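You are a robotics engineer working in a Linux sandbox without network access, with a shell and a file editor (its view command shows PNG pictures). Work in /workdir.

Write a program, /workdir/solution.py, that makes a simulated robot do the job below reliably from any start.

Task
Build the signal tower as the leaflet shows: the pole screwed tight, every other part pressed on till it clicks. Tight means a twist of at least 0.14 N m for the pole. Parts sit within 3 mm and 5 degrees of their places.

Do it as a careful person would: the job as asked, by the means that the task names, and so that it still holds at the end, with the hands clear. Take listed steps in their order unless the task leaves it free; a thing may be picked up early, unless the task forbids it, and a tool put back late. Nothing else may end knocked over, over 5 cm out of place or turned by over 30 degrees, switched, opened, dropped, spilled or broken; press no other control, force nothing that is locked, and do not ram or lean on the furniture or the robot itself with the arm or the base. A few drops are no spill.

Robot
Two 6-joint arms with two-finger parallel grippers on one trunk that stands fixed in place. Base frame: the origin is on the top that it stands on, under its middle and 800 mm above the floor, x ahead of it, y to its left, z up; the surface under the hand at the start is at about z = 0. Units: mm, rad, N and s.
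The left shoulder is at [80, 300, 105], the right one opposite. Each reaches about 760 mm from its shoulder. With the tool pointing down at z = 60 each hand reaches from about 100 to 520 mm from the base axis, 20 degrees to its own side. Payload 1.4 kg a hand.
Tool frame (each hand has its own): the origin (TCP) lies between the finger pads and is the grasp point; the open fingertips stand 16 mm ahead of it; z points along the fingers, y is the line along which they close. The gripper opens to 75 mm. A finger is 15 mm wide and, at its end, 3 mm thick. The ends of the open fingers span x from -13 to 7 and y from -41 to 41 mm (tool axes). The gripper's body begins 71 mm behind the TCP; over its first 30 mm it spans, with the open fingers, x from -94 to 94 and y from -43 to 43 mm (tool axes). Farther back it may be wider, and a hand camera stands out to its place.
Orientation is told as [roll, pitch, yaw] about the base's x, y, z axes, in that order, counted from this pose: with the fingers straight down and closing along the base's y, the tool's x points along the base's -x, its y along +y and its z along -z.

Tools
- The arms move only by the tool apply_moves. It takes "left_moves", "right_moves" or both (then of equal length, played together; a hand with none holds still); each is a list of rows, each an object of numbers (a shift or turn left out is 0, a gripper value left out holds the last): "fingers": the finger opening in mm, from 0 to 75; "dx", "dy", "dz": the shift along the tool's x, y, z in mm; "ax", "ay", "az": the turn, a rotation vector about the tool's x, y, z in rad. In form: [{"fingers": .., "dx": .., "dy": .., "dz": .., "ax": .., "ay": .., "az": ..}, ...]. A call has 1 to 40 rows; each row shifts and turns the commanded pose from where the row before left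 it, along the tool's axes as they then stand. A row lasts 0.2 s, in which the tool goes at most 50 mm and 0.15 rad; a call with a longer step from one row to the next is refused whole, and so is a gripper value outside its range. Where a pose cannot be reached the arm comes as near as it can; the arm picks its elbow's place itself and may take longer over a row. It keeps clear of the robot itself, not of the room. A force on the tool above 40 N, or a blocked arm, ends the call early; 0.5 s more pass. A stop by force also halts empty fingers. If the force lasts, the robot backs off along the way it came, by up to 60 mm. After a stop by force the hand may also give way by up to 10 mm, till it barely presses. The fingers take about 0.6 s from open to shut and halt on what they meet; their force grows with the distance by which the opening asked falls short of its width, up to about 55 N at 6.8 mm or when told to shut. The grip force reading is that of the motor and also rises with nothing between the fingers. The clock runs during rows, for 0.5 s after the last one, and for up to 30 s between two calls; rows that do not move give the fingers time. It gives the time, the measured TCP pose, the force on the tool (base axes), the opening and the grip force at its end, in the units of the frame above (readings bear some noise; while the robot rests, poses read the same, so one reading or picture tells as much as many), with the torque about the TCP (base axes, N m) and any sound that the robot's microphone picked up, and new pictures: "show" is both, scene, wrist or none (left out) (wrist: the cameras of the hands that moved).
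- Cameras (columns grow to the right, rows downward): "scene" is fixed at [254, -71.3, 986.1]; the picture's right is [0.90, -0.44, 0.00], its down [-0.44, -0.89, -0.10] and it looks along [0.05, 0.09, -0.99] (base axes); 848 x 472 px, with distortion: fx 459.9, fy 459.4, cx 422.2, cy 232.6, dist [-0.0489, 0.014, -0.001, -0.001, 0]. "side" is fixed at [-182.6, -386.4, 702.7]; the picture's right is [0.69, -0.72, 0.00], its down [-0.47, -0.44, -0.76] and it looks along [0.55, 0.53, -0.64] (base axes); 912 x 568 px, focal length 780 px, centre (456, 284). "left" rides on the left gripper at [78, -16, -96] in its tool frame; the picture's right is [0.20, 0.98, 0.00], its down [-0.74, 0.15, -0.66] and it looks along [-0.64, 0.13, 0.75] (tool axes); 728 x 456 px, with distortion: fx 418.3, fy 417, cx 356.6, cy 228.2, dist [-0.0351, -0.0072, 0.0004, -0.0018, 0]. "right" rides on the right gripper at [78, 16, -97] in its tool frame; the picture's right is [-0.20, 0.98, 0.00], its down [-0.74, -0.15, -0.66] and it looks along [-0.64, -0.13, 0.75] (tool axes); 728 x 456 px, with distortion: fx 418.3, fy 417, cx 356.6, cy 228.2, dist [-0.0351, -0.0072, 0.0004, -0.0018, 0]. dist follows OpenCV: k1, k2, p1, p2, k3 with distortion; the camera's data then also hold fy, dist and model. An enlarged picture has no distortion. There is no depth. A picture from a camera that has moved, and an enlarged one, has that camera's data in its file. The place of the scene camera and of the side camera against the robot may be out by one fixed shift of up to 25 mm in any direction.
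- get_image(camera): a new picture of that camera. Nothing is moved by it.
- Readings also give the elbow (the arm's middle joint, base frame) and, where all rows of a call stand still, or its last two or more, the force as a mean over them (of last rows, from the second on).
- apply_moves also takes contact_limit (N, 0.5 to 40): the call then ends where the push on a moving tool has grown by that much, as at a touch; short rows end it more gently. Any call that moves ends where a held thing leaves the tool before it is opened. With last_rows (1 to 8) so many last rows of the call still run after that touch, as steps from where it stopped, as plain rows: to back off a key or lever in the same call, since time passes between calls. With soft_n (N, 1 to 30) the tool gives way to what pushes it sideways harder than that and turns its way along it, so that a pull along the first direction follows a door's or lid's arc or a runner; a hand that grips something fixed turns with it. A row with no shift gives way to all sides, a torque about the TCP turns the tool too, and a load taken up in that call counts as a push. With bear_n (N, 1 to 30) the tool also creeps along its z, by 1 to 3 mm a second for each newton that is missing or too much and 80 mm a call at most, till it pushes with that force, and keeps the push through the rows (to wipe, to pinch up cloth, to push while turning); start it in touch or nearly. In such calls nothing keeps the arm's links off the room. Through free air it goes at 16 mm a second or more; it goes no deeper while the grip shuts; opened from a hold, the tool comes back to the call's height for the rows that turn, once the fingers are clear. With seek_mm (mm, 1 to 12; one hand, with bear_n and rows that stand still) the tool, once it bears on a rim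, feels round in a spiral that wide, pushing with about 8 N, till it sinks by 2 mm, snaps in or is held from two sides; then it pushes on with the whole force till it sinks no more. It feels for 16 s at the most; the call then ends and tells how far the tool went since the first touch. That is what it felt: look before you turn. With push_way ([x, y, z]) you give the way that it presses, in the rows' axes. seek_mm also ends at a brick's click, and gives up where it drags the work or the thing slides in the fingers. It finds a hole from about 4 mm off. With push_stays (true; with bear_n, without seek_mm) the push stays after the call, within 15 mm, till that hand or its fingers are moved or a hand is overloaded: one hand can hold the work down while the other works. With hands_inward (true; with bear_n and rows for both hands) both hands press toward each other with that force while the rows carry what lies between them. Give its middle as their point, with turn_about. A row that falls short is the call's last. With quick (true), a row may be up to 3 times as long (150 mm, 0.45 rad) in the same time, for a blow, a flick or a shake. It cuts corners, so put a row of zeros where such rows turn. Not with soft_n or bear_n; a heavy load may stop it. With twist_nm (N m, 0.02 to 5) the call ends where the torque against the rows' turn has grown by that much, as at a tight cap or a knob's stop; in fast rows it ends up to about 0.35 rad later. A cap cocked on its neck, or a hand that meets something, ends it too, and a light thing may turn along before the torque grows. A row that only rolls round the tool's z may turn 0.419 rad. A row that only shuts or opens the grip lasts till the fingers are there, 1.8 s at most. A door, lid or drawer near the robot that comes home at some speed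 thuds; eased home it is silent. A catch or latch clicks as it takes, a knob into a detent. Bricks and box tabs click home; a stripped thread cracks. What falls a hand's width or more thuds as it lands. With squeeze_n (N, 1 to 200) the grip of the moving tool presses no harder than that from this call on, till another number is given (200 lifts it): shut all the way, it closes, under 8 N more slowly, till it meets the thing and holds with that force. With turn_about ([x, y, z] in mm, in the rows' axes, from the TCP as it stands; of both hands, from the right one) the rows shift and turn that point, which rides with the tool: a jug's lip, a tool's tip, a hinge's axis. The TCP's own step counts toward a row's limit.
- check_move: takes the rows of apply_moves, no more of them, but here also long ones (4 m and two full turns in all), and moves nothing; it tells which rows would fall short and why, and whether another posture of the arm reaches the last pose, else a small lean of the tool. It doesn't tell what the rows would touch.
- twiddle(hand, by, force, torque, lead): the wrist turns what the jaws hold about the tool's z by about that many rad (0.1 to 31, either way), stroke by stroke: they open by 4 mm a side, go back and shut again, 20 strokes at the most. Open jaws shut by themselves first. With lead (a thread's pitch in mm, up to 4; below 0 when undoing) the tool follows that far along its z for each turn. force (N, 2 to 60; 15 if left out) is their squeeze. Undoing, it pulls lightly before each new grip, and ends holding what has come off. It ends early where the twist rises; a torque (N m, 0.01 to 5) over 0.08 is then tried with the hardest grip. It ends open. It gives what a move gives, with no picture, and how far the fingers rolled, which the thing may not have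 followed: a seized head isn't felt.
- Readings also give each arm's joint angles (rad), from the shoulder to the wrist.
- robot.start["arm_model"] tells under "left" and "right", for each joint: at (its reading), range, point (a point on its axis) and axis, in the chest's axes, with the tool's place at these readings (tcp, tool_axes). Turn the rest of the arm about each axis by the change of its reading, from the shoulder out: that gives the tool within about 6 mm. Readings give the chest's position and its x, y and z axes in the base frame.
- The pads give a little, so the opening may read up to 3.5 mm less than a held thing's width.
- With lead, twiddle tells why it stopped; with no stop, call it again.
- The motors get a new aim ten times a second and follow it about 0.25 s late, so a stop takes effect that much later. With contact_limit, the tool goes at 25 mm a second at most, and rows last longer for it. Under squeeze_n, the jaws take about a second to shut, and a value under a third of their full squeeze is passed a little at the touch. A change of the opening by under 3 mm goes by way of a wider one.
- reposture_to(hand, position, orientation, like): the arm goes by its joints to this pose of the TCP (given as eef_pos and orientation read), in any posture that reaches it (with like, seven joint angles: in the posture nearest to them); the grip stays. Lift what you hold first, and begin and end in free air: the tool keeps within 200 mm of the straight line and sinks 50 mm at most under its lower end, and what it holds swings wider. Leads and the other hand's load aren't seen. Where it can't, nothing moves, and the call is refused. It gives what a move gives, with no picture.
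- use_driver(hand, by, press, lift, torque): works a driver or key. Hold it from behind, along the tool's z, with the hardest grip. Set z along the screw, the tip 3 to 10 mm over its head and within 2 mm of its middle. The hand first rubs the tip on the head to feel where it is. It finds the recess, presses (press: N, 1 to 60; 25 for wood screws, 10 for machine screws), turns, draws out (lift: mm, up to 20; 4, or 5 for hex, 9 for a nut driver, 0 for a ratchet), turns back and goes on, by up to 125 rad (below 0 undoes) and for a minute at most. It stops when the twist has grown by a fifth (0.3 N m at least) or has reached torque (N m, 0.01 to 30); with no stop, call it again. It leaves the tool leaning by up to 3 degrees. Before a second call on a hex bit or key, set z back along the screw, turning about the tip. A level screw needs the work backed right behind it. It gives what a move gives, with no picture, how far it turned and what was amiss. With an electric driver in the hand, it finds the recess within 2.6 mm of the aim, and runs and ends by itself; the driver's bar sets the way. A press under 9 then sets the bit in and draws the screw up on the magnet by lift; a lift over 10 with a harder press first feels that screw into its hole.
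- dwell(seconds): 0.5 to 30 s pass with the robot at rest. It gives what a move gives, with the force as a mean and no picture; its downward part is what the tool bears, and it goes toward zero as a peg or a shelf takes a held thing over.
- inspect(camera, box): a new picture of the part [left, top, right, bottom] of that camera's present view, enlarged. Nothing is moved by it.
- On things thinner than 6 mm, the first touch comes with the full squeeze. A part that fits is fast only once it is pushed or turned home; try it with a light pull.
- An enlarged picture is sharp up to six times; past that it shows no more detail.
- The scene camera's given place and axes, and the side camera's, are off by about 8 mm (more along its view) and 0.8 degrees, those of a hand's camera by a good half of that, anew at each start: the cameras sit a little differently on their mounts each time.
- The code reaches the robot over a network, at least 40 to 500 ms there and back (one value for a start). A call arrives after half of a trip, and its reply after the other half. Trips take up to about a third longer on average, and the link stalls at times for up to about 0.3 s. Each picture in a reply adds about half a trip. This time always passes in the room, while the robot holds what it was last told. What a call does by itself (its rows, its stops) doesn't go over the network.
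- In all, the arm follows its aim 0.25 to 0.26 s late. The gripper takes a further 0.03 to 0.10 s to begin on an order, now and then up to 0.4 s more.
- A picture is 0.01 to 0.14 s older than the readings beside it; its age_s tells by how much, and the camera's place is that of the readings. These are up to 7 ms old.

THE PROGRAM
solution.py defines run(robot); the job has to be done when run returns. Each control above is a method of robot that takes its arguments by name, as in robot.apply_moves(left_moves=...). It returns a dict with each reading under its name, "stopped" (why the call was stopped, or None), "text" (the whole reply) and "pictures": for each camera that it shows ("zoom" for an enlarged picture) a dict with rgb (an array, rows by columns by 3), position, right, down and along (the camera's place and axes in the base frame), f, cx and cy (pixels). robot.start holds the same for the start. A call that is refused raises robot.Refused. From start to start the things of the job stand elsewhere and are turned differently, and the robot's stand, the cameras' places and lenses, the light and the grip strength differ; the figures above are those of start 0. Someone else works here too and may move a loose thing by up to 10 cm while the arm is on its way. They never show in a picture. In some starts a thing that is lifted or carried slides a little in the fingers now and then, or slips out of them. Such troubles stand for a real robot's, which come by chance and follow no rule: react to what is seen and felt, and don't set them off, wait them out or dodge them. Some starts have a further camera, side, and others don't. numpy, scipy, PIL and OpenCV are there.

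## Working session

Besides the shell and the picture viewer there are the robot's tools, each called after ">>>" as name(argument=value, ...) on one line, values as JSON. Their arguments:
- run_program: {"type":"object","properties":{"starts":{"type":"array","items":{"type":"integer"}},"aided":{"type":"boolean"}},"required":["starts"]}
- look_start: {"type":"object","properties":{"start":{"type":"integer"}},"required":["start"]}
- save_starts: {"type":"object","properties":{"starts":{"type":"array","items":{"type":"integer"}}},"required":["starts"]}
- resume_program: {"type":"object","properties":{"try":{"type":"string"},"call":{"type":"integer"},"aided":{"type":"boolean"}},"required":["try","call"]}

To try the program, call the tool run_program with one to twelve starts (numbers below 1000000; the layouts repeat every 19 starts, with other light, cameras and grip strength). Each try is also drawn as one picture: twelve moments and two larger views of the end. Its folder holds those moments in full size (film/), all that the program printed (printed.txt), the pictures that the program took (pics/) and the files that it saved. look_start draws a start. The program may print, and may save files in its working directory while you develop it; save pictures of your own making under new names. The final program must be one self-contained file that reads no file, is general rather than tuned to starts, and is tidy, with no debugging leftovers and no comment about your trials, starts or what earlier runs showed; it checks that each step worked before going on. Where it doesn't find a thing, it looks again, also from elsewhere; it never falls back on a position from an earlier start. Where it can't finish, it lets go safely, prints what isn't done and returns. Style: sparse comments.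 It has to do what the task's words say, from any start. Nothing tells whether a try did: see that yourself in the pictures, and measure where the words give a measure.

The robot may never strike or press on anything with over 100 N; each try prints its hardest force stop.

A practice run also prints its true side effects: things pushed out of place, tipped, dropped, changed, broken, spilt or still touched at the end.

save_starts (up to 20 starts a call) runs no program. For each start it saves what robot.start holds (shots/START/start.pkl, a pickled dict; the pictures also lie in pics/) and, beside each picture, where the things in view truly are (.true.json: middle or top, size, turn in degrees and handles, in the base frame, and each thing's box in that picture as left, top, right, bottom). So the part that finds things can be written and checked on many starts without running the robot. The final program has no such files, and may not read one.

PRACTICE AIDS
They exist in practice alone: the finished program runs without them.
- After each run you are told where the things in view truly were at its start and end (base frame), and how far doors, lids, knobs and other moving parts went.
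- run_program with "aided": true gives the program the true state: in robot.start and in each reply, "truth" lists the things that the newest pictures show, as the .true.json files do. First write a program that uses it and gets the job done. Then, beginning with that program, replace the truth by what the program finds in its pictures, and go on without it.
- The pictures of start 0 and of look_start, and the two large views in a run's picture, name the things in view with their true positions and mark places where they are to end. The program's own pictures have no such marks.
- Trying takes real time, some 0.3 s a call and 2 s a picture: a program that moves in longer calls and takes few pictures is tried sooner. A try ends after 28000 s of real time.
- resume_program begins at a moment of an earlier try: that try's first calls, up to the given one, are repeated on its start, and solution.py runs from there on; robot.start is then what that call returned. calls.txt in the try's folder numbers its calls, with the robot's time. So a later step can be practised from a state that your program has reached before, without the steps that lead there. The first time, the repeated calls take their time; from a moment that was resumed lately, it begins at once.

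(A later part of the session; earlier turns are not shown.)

```bash
cd /workdir && ls -la . src runs && cat mk.sh tools.py && cat src/a_geometry.py src/b_shapes.py
```

```text
.:
total 100
drwxr-xr-x  9 agent agent  4096 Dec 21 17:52 .
drwxr-xr-x 22 root  root   4096 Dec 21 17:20 ..
drwxr-xr-x  2 agent agent  4096 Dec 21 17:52 __pycache__
-rw-r--r--  1 agent agent  3080 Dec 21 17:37 an1.py
-rw-r--r--  1 agent agent  1367 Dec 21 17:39 an2.py
-rw-r--r--  1 agent agent  2689 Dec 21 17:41 an3.py
-rw-r--r--  1 agent agent  1389 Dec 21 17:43 an4.py
-rw-r--r--  1 agent agent  2431 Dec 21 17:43 an5.py
-rwxr-xr-x  1 agent agent   121 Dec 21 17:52 mk.sh
drwxr-xr-x  2 agent agent  4096 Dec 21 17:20 pics
drwxr-xr-x  7 agent agent  4096 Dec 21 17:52 runs
drwxr-xr-x 21 agent agent  4096 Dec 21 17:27 shots
-rw-r--r--  1 agent agent 25058 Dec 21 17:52 solution.py
drwxr-xr-x  2 agent agent  4096 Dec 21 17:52 src
drwxr-xr-x  3 agent agent  4096 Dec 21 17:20 start0
-rw-r--r--  1 agent agent   784 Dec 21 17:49 t1.py
-rw-r--r--  1 agent agent   741 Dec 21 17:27 tools.py
drwxr-xr-x  2 agent agent  4096 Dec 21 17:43 v

runs:
total 28
drwxr-xr-x 7 agent agent 4096 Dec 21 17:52 .
drwxr-xr-x 9 agent agent 4096 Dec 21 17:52 ..
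drwxr-xr-x 4 agent agent 4096 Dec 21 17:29 002_start0
drwxr-xr-x 4 agent agent 4096 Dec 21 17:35 003_start11
drwxr-xr-x 4 agent agent 4096 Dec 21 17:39 004_start9
drwxr-xr-x 4 agent agent 4096 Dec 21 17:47 005_start3
drwxr-xr-x 4 agent agent 4096 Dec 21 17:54 006_start11

src:
total 72
drwxr-xr-x 2 agent agent 4096 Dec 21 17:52 .
drwxr-xr-x 9 agent agent 4096 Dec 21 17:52 ..
-rw-r--r-- 1 agent agent 3769 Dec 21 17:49 a_geometry.py
-rw-r--r-- 1 agent agent 4638 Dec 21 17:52 b_shapes.py
-rw-r--r-- 1 agent agent 6980 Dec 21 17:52 c_vision.py
-rw-r--r-- 1 agent agent 6569 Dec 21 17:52 d_arm.py
-rw-r--r-- 1 agent agent 2035 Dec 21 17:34 exp1.py
-rw-r--r-- 1 agent agent 1403 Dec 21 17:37 exp2.py
-rw-r--r-- 1 agent agent 1290 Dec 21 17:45 exp3.py
-rw-r--r-- 1 agent agent 2109 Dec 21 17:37 expbase.py
-rw-r--r-- 1 agent agent 1350 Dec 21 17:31 kin0.py
-rw-r--r-- 1 agent agent 6010 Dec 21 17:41 vis0.py
-rw-r--r-- 1 agent agent 1073 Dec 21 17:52 x4.py
-rw-r--r-- 1 agent agent 2029 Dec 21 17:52 xbase.py
#!/bin/bash
# mk.sh extra files...
cd /workdir; cat src/[a-w]_*.py "$@" > solution.py; python3 -m py_compile solution.py
import pickle, json, numpy as np, cv2
def load(s): return pickle.load(open(f'/workdir/shots/{s}/start.pkl','rb'))
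def truth(s):
    out={}
    import glob
    for f in glob.glob(f'/workdir/shots/{s}/pics/*.true.json'):
        for t in json.load(open(f))['things']: out.setdefault(t['name'],t)
    return out
def sheet(ims,cols,name,scale=1):
    h=max(i.shape[0] for i in ims); w=max(i.shape[1] for i in ims)
    rows=(len(ims)+cols-1)//cols
    S=np.zeros((rows*h,cols*w,3),np.uint8)
    for k,i in enumerate(ims):
        S[k//cols*h:k//cols*h+i.shape[0],k%cols*w:k%cols*w+i.shape[1]]=i
    if scale!=1: S=cv2.resize(S,None,fx=scale,fy=scale,interpolation=cv2.INTER_AREA if scale<1 else cv2.INTER_CUBIC)
    cv2.imwrite(name,S[...,::-1])
"""Builds the signal tower: screws the pole onto the foot, then presses the other parts on in the leaflet's order."""
from dataclasses import dataclass

import cv2
import numpy as np
from scipy import ndimage
from scipy.optimize import least_squares
from scipy.spatial.transform import Rotation

UP = np.array([0., 0, 1])
DOWN = np.diag([-1., 1, -1])


def unit(v):
    return v / np.maximum(np.linalg.norm(v, axis=-1, keepdims=True), 1e-9)


def rot(v):
    return Rotation.from_rotvec(v).as_matrix()


def rotvec(R):
    return Rotation.from_matrix(R).as_rotvec()


def about(axis, angle):
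    return rot(np.multiply.outer(angle, np.eye(3)[axis]))


def heading(angle):
    return np.stack([np.cos(angle), np.sin(angle), 0 * angle], -1)


def frame_of(axis):
    x = unit(np.cross([0., 1, 0] if abs(axis[1]) < .9 else [1., 0, 0], axis))
    return np.array([x, np.cross(axis, x), axis]).T


def degrees_between(a, b):
    return np.degrees(np.arccos(np.clip(a @ b, -1, 1)))


def upright(axis):
    """The shortest turn that brings axis to the vertical."""
    return rot(unit(np.cross(axis, UP)) * np.radians(degrees_between(axis, UP)))


# ---------------------------------------------------------------- kinematics

class Chain:
    """One arm. Joint angles: swing, shoulder, elbow, wrist pitch, wrist side, roll."""
    LOW = np.array([-2.3, -1.3, .42, -1.536, -1.4, -2.059])
    HIGH = np.array([2.3, 2., 2.95, 1.536, 1.4, 2.059])
    OFFSET, UPPER, FORE, BEND, WRIST = 20., 264., np.hypot(245, 60), np.arctan2(60, 245), 74.
    TOOL = np.array([44., 0, 166.3])

    def __init__(self, base):
        self.base = base

    def links(self, q):
        """Shoulder, elbow, wrist, the crossing of the last two axes, TCP; and the tool's axes."""
        out = heading(q[..., 0])
        def along(angle):
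            return out * np.sin(angle)[..., None] + UP * np.cos(angle)[..., None]
        pitch = q[..., 1] + q[..., 2] + q[..., 3]
        shoulder = self.base + self.OFFSET * out
        elbow = shoulder + self.UPPER * along(q[..., 1])
        wrist = elbow + self.FORE * along(q[..., 1] + q[..., 2] - self.BEND)
        cross = wrist + self.WRIST * along(pitch)
        R = about(2, q[..., 0]) @ about(1, pitch - np.pi) @ about(0, q[..., 4]) @ about(2, q[..., 5]) @ DOWN
        return shoulder, elbow, wrist, cross, cross + R @ self.TOOL, R

    def pose(self, q):
        return self.links(q)[4:]

    def joints(self, p, R):
        """Joint angles of tool poses, NaN where they are out of reach."""
        w = p - R @ self.TOOL - self.base
        swing = np.arctan2(w[..., 1], w[..., 0])
        M = about(2, -swing) @ R @ DOWN
        pitch = np.arctan2(M[..., 0, 2], M[..., 2, 2]) + np.pi
        r = np.hypot(w[..., 0], w[..., 1]) - self.OFFSET - self.WRIST * np.sin(pitch)
        z = w[..., 2] - self.WRIST * np.cos(pitch)
        c = (r ** 2 + z ** 2 - self.UPPER ** 2 - self.FORE ** 2) / (2 * self.UPPER * self.FORE)
        knee = np.arccos(np.where(abs(c) < 1, c, np.nan))
        lift = np.arctan2(r, z) - np.arctan2(self.FORE * np.sin(knee), self.UPPER + self.FORE * np.cos(knee))
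        return np.stack([swing, lift, knee + self.BEND, pitch - lift - knee - self.BEND,
                         -np.arcsin(np.clip(M[..., 1, 2], -1, 1)), np.arctan2(M[..., 1, 0], M[..., 1, 1])], -1)

    def jacobian(self, q, point):
        """Motion of a point that rides with the tool (rows 0 to 2) and its turn (rows 3 to 5) for each joint."""
        shoulder, elbow, wrist, cross, _, R = self.links(q)
        side = heading(q[0] + np.pi / 2)
        axes = np.array([UP, side, side, side, np.cross(side, unit(wrist - cross)), -R[:, 2]])
        return np.c_[np.cross(axes, point - np.array([self.base, shoulder, elbow, wrist, cross, cross])), axes].T


# ---------------------------------------------------------------- shapes

class Shape:
    """A round part: its outline (radius, height) from bottom to top, and the circles that show on it.

    A circle is (radius, height, and the slopes in degrees of the two faces that must look at the camera).
    """

    def __init__(self, outline, circles):
        self.outline = np.array(outline, float)
        self.circles = np.array(circles, float)
        self.radius, self.height = self.outline.max(0)
        d = unit(np.diff(self.outline, axis=0))
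        self.normals = np.c_[d[:, 1], -d[:, 0]]

    def inside(self, X, margin):
        z = X[..., 2]
        r = np.interp(z, self.outline[1:-1, 1], self.outline[1:-1, 0])
        return (z > -margin) & (z < self.height + margin) & (np.hypot(X[..., 0], X[..., 1]) < r + margin)

    def edges(self, eye, step):
        """Points and tangents of the edges seen from eye, all in the shape's own frame."""
        rho, facing = np.hypot(eye[0], eye[1]), np.arctan2(eye[1], eye[0])
        X, T = [], []

        def ring(r, z, keep):
            n = max(12, int(2 * np.pi * r / step))
            a = (np.arange(n) + .5) * 2 * np.pi / n
            a = facing + a[keep(unit(np.c_[rho * np.cos(a) - r, np.full(n, eye[2] - z)]))]
            X.append(r * heading(a) + z * UP)
            T.append(heading(a + np.pi / 2))

        for (r, z), a, b in zip(self.outline[1:-1], self.normals[:-1], self.normals[1:]):
            if a[0] * b[1] > a[1] * b[0]:
                ring(r, z, lambda v: (v @ a) * (v @ b) < 0)
        for r, z, *slopes in self.circles:
            ring(r, z, lambda v: (v @ heading(np.radians(slopes))[:, :2].T).min(1) > .05)
        for p, q, n in zip(self.outline[:-1], self.outline[1:], self.normals):
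            count = int(np.linalg.norm(q - p) / step + .3)
            c = (p[0] - n[1] * (eye[2] - p[1]) / n[0]) / rho if n[0] > .3 else 2
            if count and abs(c) < 1:
                s = p + np.outer((np.arange(count) + .5) / count, q - p)
                for out in heading(facing + np.arccos(c) * np.array([-1, 1])):
                    X.append(s[:, :1] * out + s[:, 1:] * UP)
                    T.append(np.tile(n[0] * UP - n[1] * out, (count, 1)))
        X, T = np.vstack(X), np.vstack(T)
        depths = np.geomspace(1.5, 2 * self.radius + self.height, 14)[:, None]
        seen = ~self.inside(X[:, None] + unit(eye - X)[:, None] * depths, -.25).any(1)
        return X[seen], T[seen]


FOOT = Shape([(0, 0), (60, 0), (60, 14), (59.4, 15.4), (58, 16), (5.8, 19.6), (5.8, 33), (5, 34), (0, 34)],
             [(5.1, 34, 40, 90), (5.8, 19.6, 0, 80)])
POLE = Shape([(0, 0), (12.5, 0), (12.5, 49.5), (12, 50), (9, 50), (9, 60.5), (7.5, 62), (0, 62)],
             [(12.5, 14, 0, 0), (12.3, 49.8, 0, 90), (7.5, 62, 45, 90), (12.5, 0, -90, 0), (6.5, 0, -90, -90)])
TERMINAL = Shape([(0, 0), (25, 0), (25, 31), (24, 32), (21.5, 32), (21.5, 36.5), (20, 38), (0, 38)],
                 [(8, 38, 90, 90), (5.7, 38, 90, 90), (21.5, 36.5, 0, 45), (25, 31, 0, 45)])
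LENS = Shape([(0, 0), (24.8, 0), (24.8, 41), (24, 42), (21.5, 42), (21.5, 46.5), (20, 48), (0, 48)],
             [(8, 48, 90, 90), (5.7, 48, 90, 90), (24.8, 0, -90, 0)])
LAMP = Shape([(0, 0), (3.2, 0), (4.5, 1.3), (4.5, 9), (8.5, 9), (8.5, 30), (7.5, 31), (0, 31)],
             [(8.2, 30.7, 0, 90), (8.5, 9, -90, 0)])
COVER = Shape([(0, 0), (25, 0), (25, 15), (24.4, 16.4), (23, 17), (0, 17)], [(24.4, 16.4, 0, 90)])


@dataclass
class Pose:
    """Where a round part is: the middle of its underside, and its axis."""
    p: np.ndarray
    axis: np.ndarray

    def at(self, height):
        return self.p + height * self.axis

    def out_of(self, p, R):
        return Pose(p + R @ self.p, R @ self.axis)

    def within(self, p, R):
        return Pose((self.p - p) @ R, self.axis @ R)

    @property
    def tilt(self):
        return degrees_between(self.axis, UP)


def solid(shape, pose, margin=1.):
    return lambda X: shape.inside((X - pose.p) @ frame_of(pose.axis), margin)


# Along the tool's z: the x of a finger's slanted edge, and the finger's thickness. Its straight edge is at x = 7.
FINGER_Z = np.array([-71., -55, -42, -35, -20, 0, 16])
FINGER_X = np.array([-96., -94, -66, -55, -39, -17, -6])
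FINGER_THICK = np.array([30., 30, 28, 24, 16, 9, 3])
FINGER_EDGE = 7.


def in_fingers(X, opening, margin):
    x, y, z = X[..., 0], abs(X[..., 1]) - opening / 2, X[..., 2]
    return ((z < FINGER_Z[-1] + margin) & (x < FINGER_EDGE + margin) & (x > np.interp(z, FINGER_Z, FINGER_X) - margin)
            & (y > -margin) & (y < np.interp(z, FINGER_Z, FINGER_THICK) + margin))
```

```bash
cd /workdir && cat src/c_vision.py src/d_arm.py
```

```text
# ---------------------------------------------------------------- vision

def camera_pose(picture):
    u, _, v = np.linalg.svd(np.array([picture["right"], picture["down"], picture["along"]]).T)
    return np.array(picture["position"], float), u @ v


class View:
    """An undistorted picture, the place of its camera, and the solids known to block its sight."""

    def __init__(self, picture, t, R, blockers=()):
        self.t, self.R, self.blockers = t, R, list(blockers)
        self.rgb = picture["rgb"]
        self.f = np.array([picture["f"], picture.get("fy", picture["f"])])
        self.c = np.array([picture["cx"], picture["cy"]])
        if np.any(picture.get("dist", 0)):
            K = np.array([[self.f[0], 0, self.c[0]], [0, self.f[1], self.c[1]], [0, 0, 1]])
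            self.rgb = cv2.undistort(self.rgb, K, np.array(picture["dist"], float))
        self.size = np.array(self.rgb.shape[1::-1])
        self.tone = cv2.GaussianBlur(np.sqrt(self.rgb.astype(np.float32) + 10), (0, 0), .8)
        gx, gy = cv2.Sobel(self.tone, -1, 1, 0) / 8, cv2.Sobel(self.tone, -1, 0, 1) / 8
        self.grain = np.dstack([(gx * gx - gy * gy).sum(2), 2 * (gx * gy).sum(2)])
        self.grain /= (gx * gx + gy * gy).sum(2, keepdims=True) + .01

    def project(self, X):
        c = (X - self.t) @ self.R
        return self.f * c[..., :2] / np.maximum(c[..., 2:], 1) + self.c

    def ray(self, u):
        return np.concatenate([(u - self.c) / self.f, np.ones(u.shape[:-1] + (1,))], -1) @ self.R.T

    def on_level(self, u, z):
        d = self.ray(u)
        return self.t + d * (z - self.t[2]) / np.minimum(d[..., 2:], -.05)

    def scale(self, X):
        return self.f[0] / max((X - self.t) @ self.R[:, 2], 1)

    def holds(self, u, margin=4):
        return ((u > margin) & (u < self.size - margin)).all(-1)

    def sees(self, X):
        seen = self.holds(self.project(X))
        rays = X[:, None] + unit(self.t - X)[:, None] * np.r_[0:60:2., 60:260:4.][:, None]
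        ahead = (rays - self.t) @ self.R[:, 2] > 20
        for blocker in self.blockers:
            seen &= ~(blocker(rays) & ahead).any(1)
        return seen

    def trace(self, X, T):
        """Picture points and picture normals of edge points with tangents."""
        u = self.project(X)
        d = unit(self.project(X + .1 * T) - u)
        return u, np.c_[-d[:, 1], d[:, 0]]

    def outline(self, shape, pose, step):
        F = frame_of(pose.axis)
        X, T = shape.edges((self.t - pose.p) @ F, step)
        return X @ F.T + pose.p, T @ F.T

    def snap(self, u, n, reach):
        """Offset along n from u to the likeliest edge, and that edge's strength."""
        s = np.arange(-np.ceil(reach) - 1, np.ceil(reach) + 1.01, .5)
        across = u[:, None] + n[:, None] * s[:, None]
        t = np.c_[-n[:, 1], n[:, 0]][:, None]
        line = np.mean([cv2.remap(self.tone, (across + k * t).astype(np.float32), None, cv2.INTER_LINEAR,
                                  borderMode=cv2.BORDER_REPLICATE) for k in (-1.5, 0, 1.5)], 0)
        g = np.linalg.norm(line[:, 2:] - line[:, :-2], axis=2)
        before, g, after, s = g[:, :-2], g[:, 1:-1], g[:, 2:], s[2:-2]
        peak = (g >= after) & (g > before)
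        best = np.arange(len(u)), (peak * g / (g + .4) * np.exp(-.8 * (s / reach) ** 2)).argmax(1)
        a, b, c, peak = before[best], g[best], after[best], peak[best]
        return s[best[1]] + peak * .25 * (a - c) / np.minimum(a - 2 * b + c, -1e-6), b * peak

    def pull(self, X, n):
        """How far the picture of each point X moves along n for a shift of X."""
        c = (X - self.t) @ self.R
        return np.c_[n * self.f, -(n * self.f * c[:, :2]).sum(1) / c[:, 2]] / c[:, 2:] @ self.R.T


def robust_step(J, off, strength, reach, prior, prior_off):
    x = np.zeros(J.shape[1])
    for _ in range(5):
        w = strength ** 2 / (strength ** 2 + .02) / (1 + ((off - J @ x) / (.35 * reach)) ** 2) * 60 / len(off) / reach ** 2
        x = np.linalg.solve((J.T * w) @ J + prior, J.T @ (w * off) + prior @ prior_off)
    return x


def fit(view, shape, pose, reach=2.5, prior=None, spread=(30., 30., 30.), tilt_spread=20.):
    """Pulls the shape's edges onto the picture's. Gives the pose and the share of its edges that were found."""
    prior, half, k = prior or pose, shape.height / 2, view.scale(pose.at(shape.height / 2))
    weight = np.diag(np.r_[spread, np.radians([tilt_spread] * 2)] ** -2.)
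    for mm in np.r_[np.geomspace(reach, .5, 7), .4, .4]:
        X, T = view.outline(shape, pose, max(.7, 4 / k))
        seen = view.sees(X)
        if seen.sum() < max(12, .25 * len(X)):
            return pose, 0.
        X, T, F, px = X[seen], T[seen], frame_of(pose.axis), max(mm * k, 1.5)
        u, n = view.trace(X, T)
        off, strength = view.snap(u, n, px)
        a = view.pull(X, n)
        x = robust_step(np.c_[a, np.cross(X - pose.at(half), a) @ F[:, :2]], off, strength, px, weight,
                        np.r_[prior.at(half) - pose.at(half), np.cross(pose.axis, prior.axis) @ F[:, :2]])
        axis = rot(F[:, :2] @ x[3:]) @ pose.axis
        pose = Pose(pose.at(half) + x[:3] - half * axis, axis)
    return pose, float(np.mean((strength > .1) & (abs(off) < max(.8, .3 * k))))


def slide(view, shape, poses, radius, blur=1.):
    """Slides the outline of each pose over the picture by up to radius mm. Gives (match, pose), best first."""
    middle = poses[0].at(shape.height / 2)
    zoom = min(1., 1.2 / blur / view.scale(middle))
    k = zoom * view.scale(middle)
    m, pad = int(radius * k) + 1, int(k * (np.hypot(shape.radius, shape.height / 2) * 1.6 + 25))
    corner = view.project(middle) - (m + pad) / zoom
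    patch = cv2.warpAffine(view.grain, np.c_[np.eye(2), -corner], (int(2 * (m + pad) / zoom),) * 2)
    patch = cv2.GaussianBlur(cv2.resize(patch, (2 * (m + pad),) * 2, interpolation=cv2.INTER_AREA), (0, 0), .7 * blur * k)
    found = []
    for pose in poses:
        u, n = view.trace(*view.outline(shape, pose, max(1.5, shape.radius / 8)))
        u = np.clip(np.round((u - corner + .5) * zoom - .5).astype(int) - m, 0, 2 * pad - 1)
        match = np.zeros((2 * m + 1, 2 * m + 1), np.float32)
        for (x, y), way in zip(u, np.c_[n[:, 0] ** 2 - n[:, 1] ** 2, 2 * n[:, 0] * n[:, 1]].astype(np.float32)):
            match += patch[y:y + 2 * m + 1, x:x + 2 * m + 1] @ way
        _, best, _, at = cv2.minMaxLoc(match)
        shift = view.R[:, :2] @ (np.array(at) - m) / zoom / view.scale(pose.at(shape.height / 2))
        found.append((best / len(u), Pose(pose.p + shift, pose.axis)))
    return sorted(found, key=lambda f: -f[0])


def refind(view, shape, pose, radius, depths=(0.,), **prior):
    """Finds a part that is within radius mm of pose and turned about alike."""
    sight = unit(pose.p - view.t)
    starts = slide(view, shape, [Pose(pose.p + d * sight, pose.axis) for d in depths], radius)
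    return max((fit(view, shape, start, **prior) for _, start in starts[:2]), key=lambda f: f[1])


# ---------------------------------------------------------------- arms

class Arm:
    """An arm with its calibration. Poses and joint angles are the true ones, unless they are called read."""
    PLAY = np.array([.006, .012, -.011, .008, .008, .007])
    SHAKE = (1.9, -1.7, 1.45, -1.25, 1.05, -.85, .6, -.3, 0)

    def __init__(self, robot, name):
        self.robot, self.name = robot, name
        start = robot.start
        self.side = 1 if name == "left" else -1
        points = np.array(start["arm_model"][name]["point"]) + start["chest position"]
        self.chain = Chain(np.array([*points[0, :2], points[1, 2]]))
        self.offsets, self.mount_error, self.finger_error = np.zeros(6), np.zeros(6), np.zeros(3)
        self.take(start)
        self.aim, self.grip = self.read.copy(), 75.
        self.plain = start["pictures"][name]
        p, R = self.chain.pose(self.read)
        t, C = camera_pose(self.plain)
        self.mount = (t - p) @ R, R.T @ C

    def take(self, reply):
        R = Rotation.from_euler("xyz", reply[self.name + "_orientation"]).as_matrix() @ DOWN
        self.read = self.chain.joints(np.array(reply[self.name + "_eef_pos"]), R)
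        self.opening = reply[self.name + "_opening"]
        self.reply = reply

    @property
    def q(self):
        return self.read + self.offsets

    def pose(self, q=None):
        """The frame of the fingers."""
        p, R = self.chain.pose(self.q if q is None else q)
        return p + R @ self.finger_error, R

    def joints(self, p, R):
        return self.chain.joints(p - R @ self.finger_error, R)

    def room(self, q):
        """The distance to the nearest joint limit; negative or NaN where q can't be had."""
        both = np.stack([q, q - self.offsets])
        return np.minimum(both - Chain.LOW, Chain.HIGH - both).min((0, -1))

    def camera(self, q, error=None):
        error = self.mount_error if error is None else error
        p, R = self.chain.pose(q)
        C = R @ self.mount[1]
        return p + R @ self.mount[0] + C @ error[:3], C @ rot(error[3:])

    def view(self, picture):
        t, C = camera_pose(picture)
        R = C @ self.mount[1].T
        read = self.chain.joints(t - R @ self.mount[0], R)
        (p, R), opening = self.pose(read + self.offsets), self.opening
        view = View(picture, *self.camera(read + self.offsets), [lambda X: in_fingers((X - p) @ R, opening, 1.5)])
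        view.read = read
        return view

    def look(self, at=None, half=None):
        """A picture of the hand's camera; with at, enlarged to about half mm around that point."""
        if at is None:
            return self.view(self.robot.get_image(camera=self.name)["pictures"][self.name])
        t, C = self.camera(self.q)
        c, plain = (at - t) @ C, self.plain
        size = np.array(plain["rgb"].shape[1::-1])
        reach = size * np.clip(half * plain["f"] / c[2] / size[1], .09, .5)
        u = np.clip(plain["f"] * c[:2] / c[2] + [plain["cx"], plain["cy"]], reach, size - reach)
        box = np.r_[u - reach, u + reach].round().tolist()
        return self.view(self.robot.inspect(camera=self.name, box=box)["pictures"]["zoom"])

    def play(self, path, fingers=None, **options):
        """Sends one row for each posture of path. Gives the reason if the robot stopped short, else None."""
        self.grip = self.grip if fingers is None else fingers
        self.heard = ""
        for first in range(0, len(path), 40):
            aims = np.vstack([self.aim, np.array(path[first:first + 40]) - self.offsets])
            p, R = self.chain.pose(aims)
            steps = np.c_[np.einsum("nij,ni->nj", R[:-1], np.diff(p, axis=0)), rotvec(R[:-1].transpose(0, 2, 1) @ R[1:])]
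            rows = [dict(zip(("dx", "dy", "dz", "ax", "ay", "az"), step.tolist())) for step in steps]
            rows[0]["fingers"] = float(self.grip)
            self.take(self.robot.apply_moves(**{self.name + "_moves": rows}, **options))
            self.heard += self.reply["text"]
            self.aim = aims[-1]
            if self.reply["stopped"] or "out of reach" in self.reply["text"]:
                self.aim = self.read.copy()
                return self.reply["stopped"] or "out of reach"
        return None

    def between(self, a, b, step=35., turn=.135):
        """Postures from a (left out) to b, no more than a row apart."""
        p, R = self.chain.pose(np.linspace(a, b, 9))
        longest = max(np.linalg.norm(np.diff(p, axis=0), axis=1).max() / step,
                      np.linalg.norm(rotvec(R[:-1].transpose(0, 2, 1) @ R[1:]), axis=1).max() / turn)
        return list(np.linspace(a, b, int(8 * longest) + 2)[1:])

    def shake(self, q):
        """A dying wobble, after which friction leaves each joint at its aim instead of behind it."""
        return [q + k * self.PLAY for k in self.SHAKE]

    def go(self, stations, step=35., settle=False, **options):
        path = [self.aim + self.offsets]
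        for q in stations:
            path += self.between(path[-1], q, step)
        stop = self.play(path[1:] + (self.shake(path[-1]) if settle else []) + path[-1:], **options)
        if settle and not stop:
            self.aim += .7 * (self.read - self.aim)
        return stop

    def line(self, p, R, count=6):
        """Postures along the straight way from the present aim to a pose."""
        p0, R0 = self.pose(self.aim + self.offsets)
        s = np.arange(1, count + 1)[:, None] / count
        return self.joints(p0 + s * (p - p0), R0 @ rot(s * rotvec(R0.T @ R)))

    def fingers(self, opening, **options):
        return self.play([self.aim + self.offsets] * 3, opening, **options)


def calibrate(arms, sightings, foot):
    """Joint offsets and camera mounts from sightings (arm, read joints, the foot in the camera's frame). Gives the foot."""
    def misses(x):
        out = [(x[:2] - foot[:2]) / 30]
        for i, arm in enumerate(arms):
            offsets, error = x[2 + 12 * i:14 + 12 * i].reshape(2, 6)
            out += [offsets / .04, error / [3, 3, 6, .008, .008, .008]]
            for _, read, seen in (s for s in sightings if s[0] is arm):
                pose = seen.out_of(*arm.camera(read + offsets, error))
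                out += [(pose.p - [*x[:2], 0]) / .8, pose.axis[:2] / .005]
        return np.concatenate(out)

    x = least_squares(misses, np.r_[foot[:2], np.zeros(12 * len(arms))], loss="soft_l1", f_scale=2, x_scale="jac").x
    for i, arm in enumerate(arms):
        arm.offsets, arm.mount_error = x[2 + 12 * i:14 + 12 * i].reshape(2, 6)
    return np.array([*x[:2], 0])
```

```bash
cd /workdir && cat src/xbase.py src/x4.py; cat src/an5.py; cat runs/006_start11/printed.txt | head -120
```

```text
import pickle
np.set_printoptions(precision=2,suppress=True,linewidth=160)
def ori(az,lean,roll=0): return about(2,np.radians(az))@about(1,-np.radians(lean))@DOWN@about(2,np.radians(roll))
LOG=[]
def extra(r): return [l for l in r['text'].split('\n') if not l.startswith(('left_','right_','time_s','chest','left joints','right joints','truth'))]
def note(a,tag):
    r=a.reply; h=a.name
    print(tag,r['time_s'],'p',a.pose()[0],'dq',np.round(1000*(a.aim-a.read)).astype(int),'F',r[h+'_wrist_force'],r[h+'_moment'],'open',r[h+'_opening'],r[h+'_gripper_force'],r['stopped'],extra(r) or '')
def keep(tag,v,*more):
    LOG.append((tag,dict(rgb=v.rgb,f=v.f[0],fy=v.f[1],cx=v.c[0],cy=v.c[1]),v.t,v.R,more)); pickle.dump(LOG,open('log.pkl','wb'))
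def true(robot,name,cam='side'):
    r=robot.get_image(camera=cam); t=[t for t in r['truth'] if t['name']==name]
    return [(t['centre'],t['tilt'],t['yaw']) for t in t]
def calib(robot,arms,foot):
    sight=[]
    for a in arms:
        d=foot-a.chain.base; az0=np.degrees(np.arctan2(d[1],d[0])); home=a.q.copy()
        for az,lean,roll,dist in [(0,15,0,270),(0,12,75,260),(0,35,0,330),(0,12,-75,260),(20,5,0,240),(-20,20,0,260)]:
            R=ori(az0+az,lean,roll); C=R@a.mount[1]; t=foot+10*UP-dist*C@unit(np.array([.02,-.26,1])); p=t-R@a.mount[0]; p[2]=max(p[2],115)
            q=a.joints(p,R)
            if not a.room(q)>.05: print('skip',az,lean,roll,q); continue
            a.go([q],settle=True); v=a.look()
            pose,sc=refind(v,FOOT,Pose(foot,UP),50,(-14,-7,0,7,14),reach=4)
            print('cal',a.name,pose.p-foot,np.degrees(pose.axis[:2]),sc); keep('cal',v,a.pose(),a.opening)
            if sc>.6: sight.append((a,v.read,pose.within(v.t,v.R)))
        a.go([home])
    f=calibrate(arms,sight,foot)
    for a in arms: print(a.name,np.degrees(a.offsets),a.mount_error[:3],np.degrees(a.mount_error[3:]))
    for a,read,seen in sight:
        P=seen.out_of(*a.camera(read+a.offsets)); print('  res',P.p-f,np.degrees(P.axis[:2]))
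    print('foot',f,foot); return f
def run(robot):
    T={t['name']:t for t in robot.start['truth']}
    L,Rr=arms=[Arm(robot,h) for h in ('left','right')]
    foot=calib(robot,arms,np.array(T['tower foot']['centre'])-17*UP)
    print('STATE',repr([(a.offsets.round(5).tolist(),a.mount_error.round(5).tolist()) for a in arms]),foot.tolist())
    a=L
    a.go([a.joints(np.array([150,60,110.]),ori(-65,5))],settle=True)
    for f in (75,50,17,0):
        a.fingers(f); p,R=a.pose(); keep(f'tips{f}',a.look(p+R@[0,0,5],max(18,.38*f)),a.pose(),a.opening)
    for lean in (0,40):
        R=ori(-65,lean); p=np.array([150,60,30.]) if lean==0 else np.array([190,-30+130,30.])
        if lean: p=np.array([175,-20.,30]); R=ori(-70,lean); a.go([a.joints(p+90*UP,R)])
        a.go(a.line(p,R),settle=True); note(a,'hover')
        for z in (22,19,17,15,13,10,6,2,-3,-8,-3,2,10,17,30):
            p[2]=z; a.go(a.line(p,R,1)); note(a,f'z{z}'); LOG.append(('press',a.aim.copy(),a.read.copy(),a.reply['left_wrist_force'],a.reply['left_moment']))
        a.go(a.line(p+80*UP,R))
    pickle.dump(LOG,open('log.pkl','wb'))
cal left [-4.6  -3.61 -1.75] [3.66 2.47] 0.917098445595855
cal left [-7.64 -7.93 -1.43] [3.01 2.39] 0.9458128078817734
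cal left [-4.57 -5.37 -2.67] [3.73 2.36] 0.910828025477707
cal left [-8.   -0.09 -1.26] [3.11 2.91] 0.9162303664921466
cal left [-5.73 -1.56 -1.54] [2.63 2.81] 0.8911917098445595
cal left [-3.73 -6.52  0.99] [3.31 2.44] 0.9113300492610837
cal right [-5.04 -6.27  4.16] [1.72 0.58] 0.9146919431279621
cal right [-9.32  1.6   5.69] [ 1.89 -0.26] 0.9197860962566845
cal right [-4.96 -4.77 -1.66] [1.11 0.67] 0.8819875776397516
cal right [ 2.73 -5.58  5.94] [0.69 0.04] 0.9547738693467337
cal right [-2.57 -7.29  6.49] [ 1.13 -0.1 ] 0.9575471698113207
cal right [-7.33 -4.54  3.  ] [1.95 0.52] 0.9323671497584541
left [-0.84  0.16  1.14 -1.55  3.4  -2.66] [-2.89  0.49 -8.27] [-0.21 -0.13  0.2 ]
right [ 0.95  0.29  1.11 -1.96 -1.33 -0.45] [0.85 2.23 4.04] [-0.53  0.3   0.24]
  res [ 0.17  0.03 -0.04] [ 0.4  -0.06]
  res [-0.21  0.11  0.16] [0.05 0.05]
  res [ 1.35 -0.49  0.35] [-0.01 -0.17]
  res [-0.28  0.22 -0.09] [0.14 0.02]
  res [-0.81 -0.5  -0.13] [-0.25  0.4 ]
  res [ 0.    0.67 -0.  ] [ 0.   -0.14]
  res [ 0.42 -0.08  0.09] [0.28 0.2 ]
  res [-0.37  0.08 -0.27] [-0.05  0.03]
  res [ 0.89  0.18 -0.11] [-0.1   0.07]
  res [-0.3  -0.48  0.07] [-0.06 -0.01]
  res [ 0.17 -0.1  -0.22] [-0.16 -0.39]
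  res [-0.77  0.36  0.55] [0.29 0.04]
foot [320.31  37.07   0.  ] [319.  33.   0.]
STATE [([-0.01468, 0.00283, 0.01989, -0.02712, 0.05941, -0.04644], [-2.88962, 0.4893, -8.26985, -0.00361, -0.00234, 0.0034]), ([0.01653, 0.00507, 0.01946, -0.03425, -0.02325, -0.00791], [0.84925, 2.23415, 4.04189, -0.00928, 0.00527, 0.00414])] [320.30741061067596, 37.06904687815563, 0.0]
hover 83.7 p [149.15  59.93  30.95] dq [ 1  2 -1  0  0 -1] F [-0.8, 0.5, -0.2] [0.02, 0.02, 0.02] open 0.0 45.6 None 
z22 84.7 p [150.87  57.11  25.98] dq [ 0 10  7 -2  1 -2] F [0.0, -0.5, 0.0] [0.01, 0.01, 0.0] open 0.0 46.3 None 
z19 85.8 p [150.46  58.18  22.83] dq [ 1 12  5 -3 -1 -3] F [0.2, 0.2, 1.0] [0.03, 0.01, 0.01] open 0.0 46.4 None 
z17 86.8 p [150.75  57.7   21.44] dq [ 1 13  7 -4 -1 -2] F [0.3, -0.2, 0.1] [-0.01, 0.02, 0.02] open 0.0 45.7 None 
z15 87.9 p [150.33  57.54  18.76] dq [ 2 12  5 -1 -1 -4] F [0.1, 0.5, 1.2] [0.03, 0.0, -0.01] open 0.0 45.8 None 
z13 88.9 p [150.51  57.58  17.65] dq [ 1 14  6 -4  1 -2] F [-0.2, 0.1, 1.5] [0.01, 0.01, -0.01] open 0.0 46.2 None 
z10 90.0 p [150.09  57.74  14.09] dq [ 3 12  6 -4 -1 -5] F [-0.1, -0.7, 0.6] [0.0, 0.0, 0.01] open 0.0 46.1 None 
z6 91.0 p [149.99  57.86  12.81] dq [  3  19   9 -13  -1  -5] F [-0.9, -0.3, 4.8] [-0.01, 0.03, -0.01] open 0.0 45.9 None 
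z2 92.0 p [150.38  57.98  12.59] dq [  1  26  18 -28   1  -2] F [-0.6, -0.9, 7.4] [0.06, -0.02, -0.03] open 0.0 46.8 None 
z-3 93.1 p [150.27  57.88  12.29] dq [  1  35  28 -47   1  -3] F [-1.1, -0.1, 10.7] [0.06, 0.01, -0.06] open 0.0 45.8 None 
z-8 94.1 p [149.88  57.89  11.89] dq [  2  45  36 -66   1  -4] F [0.4, -1.3, 15.5] [0.08, 0.0, 0.0] open 0.0 46.8 None 
z-3 95.2 p [150.08  57.99  12.09] dq [  2  35  27 -46   1  -3] F [0.3, -0.1, 10.9] [0.07, -0.02, -0.03] open 0.0 45.7 None 
z2 96.2 p [150.08  58.09  12.29] dq [  1  26  16 -27   1  -3] F [0.1, -0.9, 8.8] [0.08, 0.0, 0.0] open 0.0 46.6 None 
z10 97.3 p [150.08  58.38  12.89] dq [ 1 12  1  1  1 -2] F [0.8, -0.3, 3.4] [0.04, 0.01, 0.0] open 0.0 46.0 None 
z17 98.3 p [148.25  62.6   14.46] dq [  2   0 -13   6   1  -2] F [0.6, 1.1, -0.4] [-0.01, -0.01, 0.02] open 0.0 46.0 None 
z30 99.4 p [148.34  64.22  25.18] dq [ -1  -3 -20  10   1  -1] F [-0.3, 0.6, -0.1] [0.01, -0.04, 0.02] open 0.0 46.1 None 
hover 107.3 p [175.83 -20.68  29.94] dq [-1 -1  1  0  1  1] F [0.4, -1.6, -0.4] [0.01, 0.01, 0.0] open 0.0 46.1 None 
z22 108.4 p [175.1  -21.61  27.02] dq [  2  10   9 -11   0   0] F [0.0, 0.5, 2.2] [0.01, 0.03, 0.0] open 0.0 46.0 None 
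z19 109.5 p [174.97 -21.94  23.56] dq [  2   8  11 -12  -1  -1] F [0.4, 0.6, 0.0] [0.0, 0.02, -0.01] open 0.0 45.9 None 
z17 110.5 p [175.06 -21.29  21.58] dq [  2   9  11 -16  -1   0] F [-0.3, 0.7, 0.9] [0.03, 0.01, 0.02] open 0.0 45.8 None 
z15 111.6 p [175.24 -21.65  19.8 ] dq [  1   9  11 -14   0   0] F [-0.6, 0.3, 0.1] [0.05, 0.03, 0.02] open 0.0 46.3 None 
z13 112.7 p [175.02 -22.11  17.73] dq [  2   8  12 -13  -1  -1] F [-1.3, 0.0, 2.2] [0.09, 0.01, 0.01] open 0.0 45.6 None 
z10 113.9 p [174.91 -21.77  15.86] dq [  2  12  13 -19  -1  -1] F [-1.0, 2.8, 4.8] [0.06, 0.0, -0.01] open 0.0 45.3 None 
z6 115.0 p [174.61 -21.87  15.66] dq [  3  23  21 -38  -2  -2] F [-1.3, 5.7, 10.3] [0.13, 0.02, 0.01] open 0.0 46.4 None 
z2 116.0 p [175.1  -21.64  15.38] dq [  2  36  24 -50  -1  -1] F [-2.5, 6.4, 13.3] [0.16, -0.02, 0.01] open 0.0 45.8 None 
z-3 117.1 p [175.58 -21.61  14.89] dq [  0  52  28 -65   0  -1] F [-3.7, 11.4, 19.1] [0.14, 0.01, 0.06] open 0.0 46.5 None 
z-8 118.1 p [175.48 -21.59  14.52] dq [  1  68  34 -84  -1  -1] F [-4.7, 13.8, 23.3] [0.16, 0.02, 0.0] open 0.0 45.7 None 
z-3 119.2 p [175.09 -21.71  14.91] dq [  2  54  25 -60  -1  -1] F [-2.9, 8.6, 16.5] [0.16, 0.02, 0.05] open 0.0 45.8 None 
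z2 120.2 p [175.39 -21.51  15.2 ] dq [  0  40  15 -37   0   0] F [-2.1, 6.6, 10.8] [0.07, -0.03, 0.0] open 0.0 45.8 None 
z10 121.3 p [175.39 -21.22  15.59] dq [ 0 19 -2  1  0  1] F [-1.1, 2.3, 2.3] [-0.02, -0.04, 0.0] open 0.0 46.1 None 
z17 122.3 p [174.84 -19.56  16.14] dq [ 0  1 -7  9  0  0] F [-0.2, 0.0, -0.3] [-0.03, -0.02, 0.01] open 0.0 46.0 None 
z30 123.4 p [174.76 -16.48  24.88] dq [-3 -7 -9  1  1  2] F [-0.1, 1.1, -0.3] [-0.02, -0.02, 0.02] open 0.0 46.2 None cat: src/an5.py: No such file or directory
```

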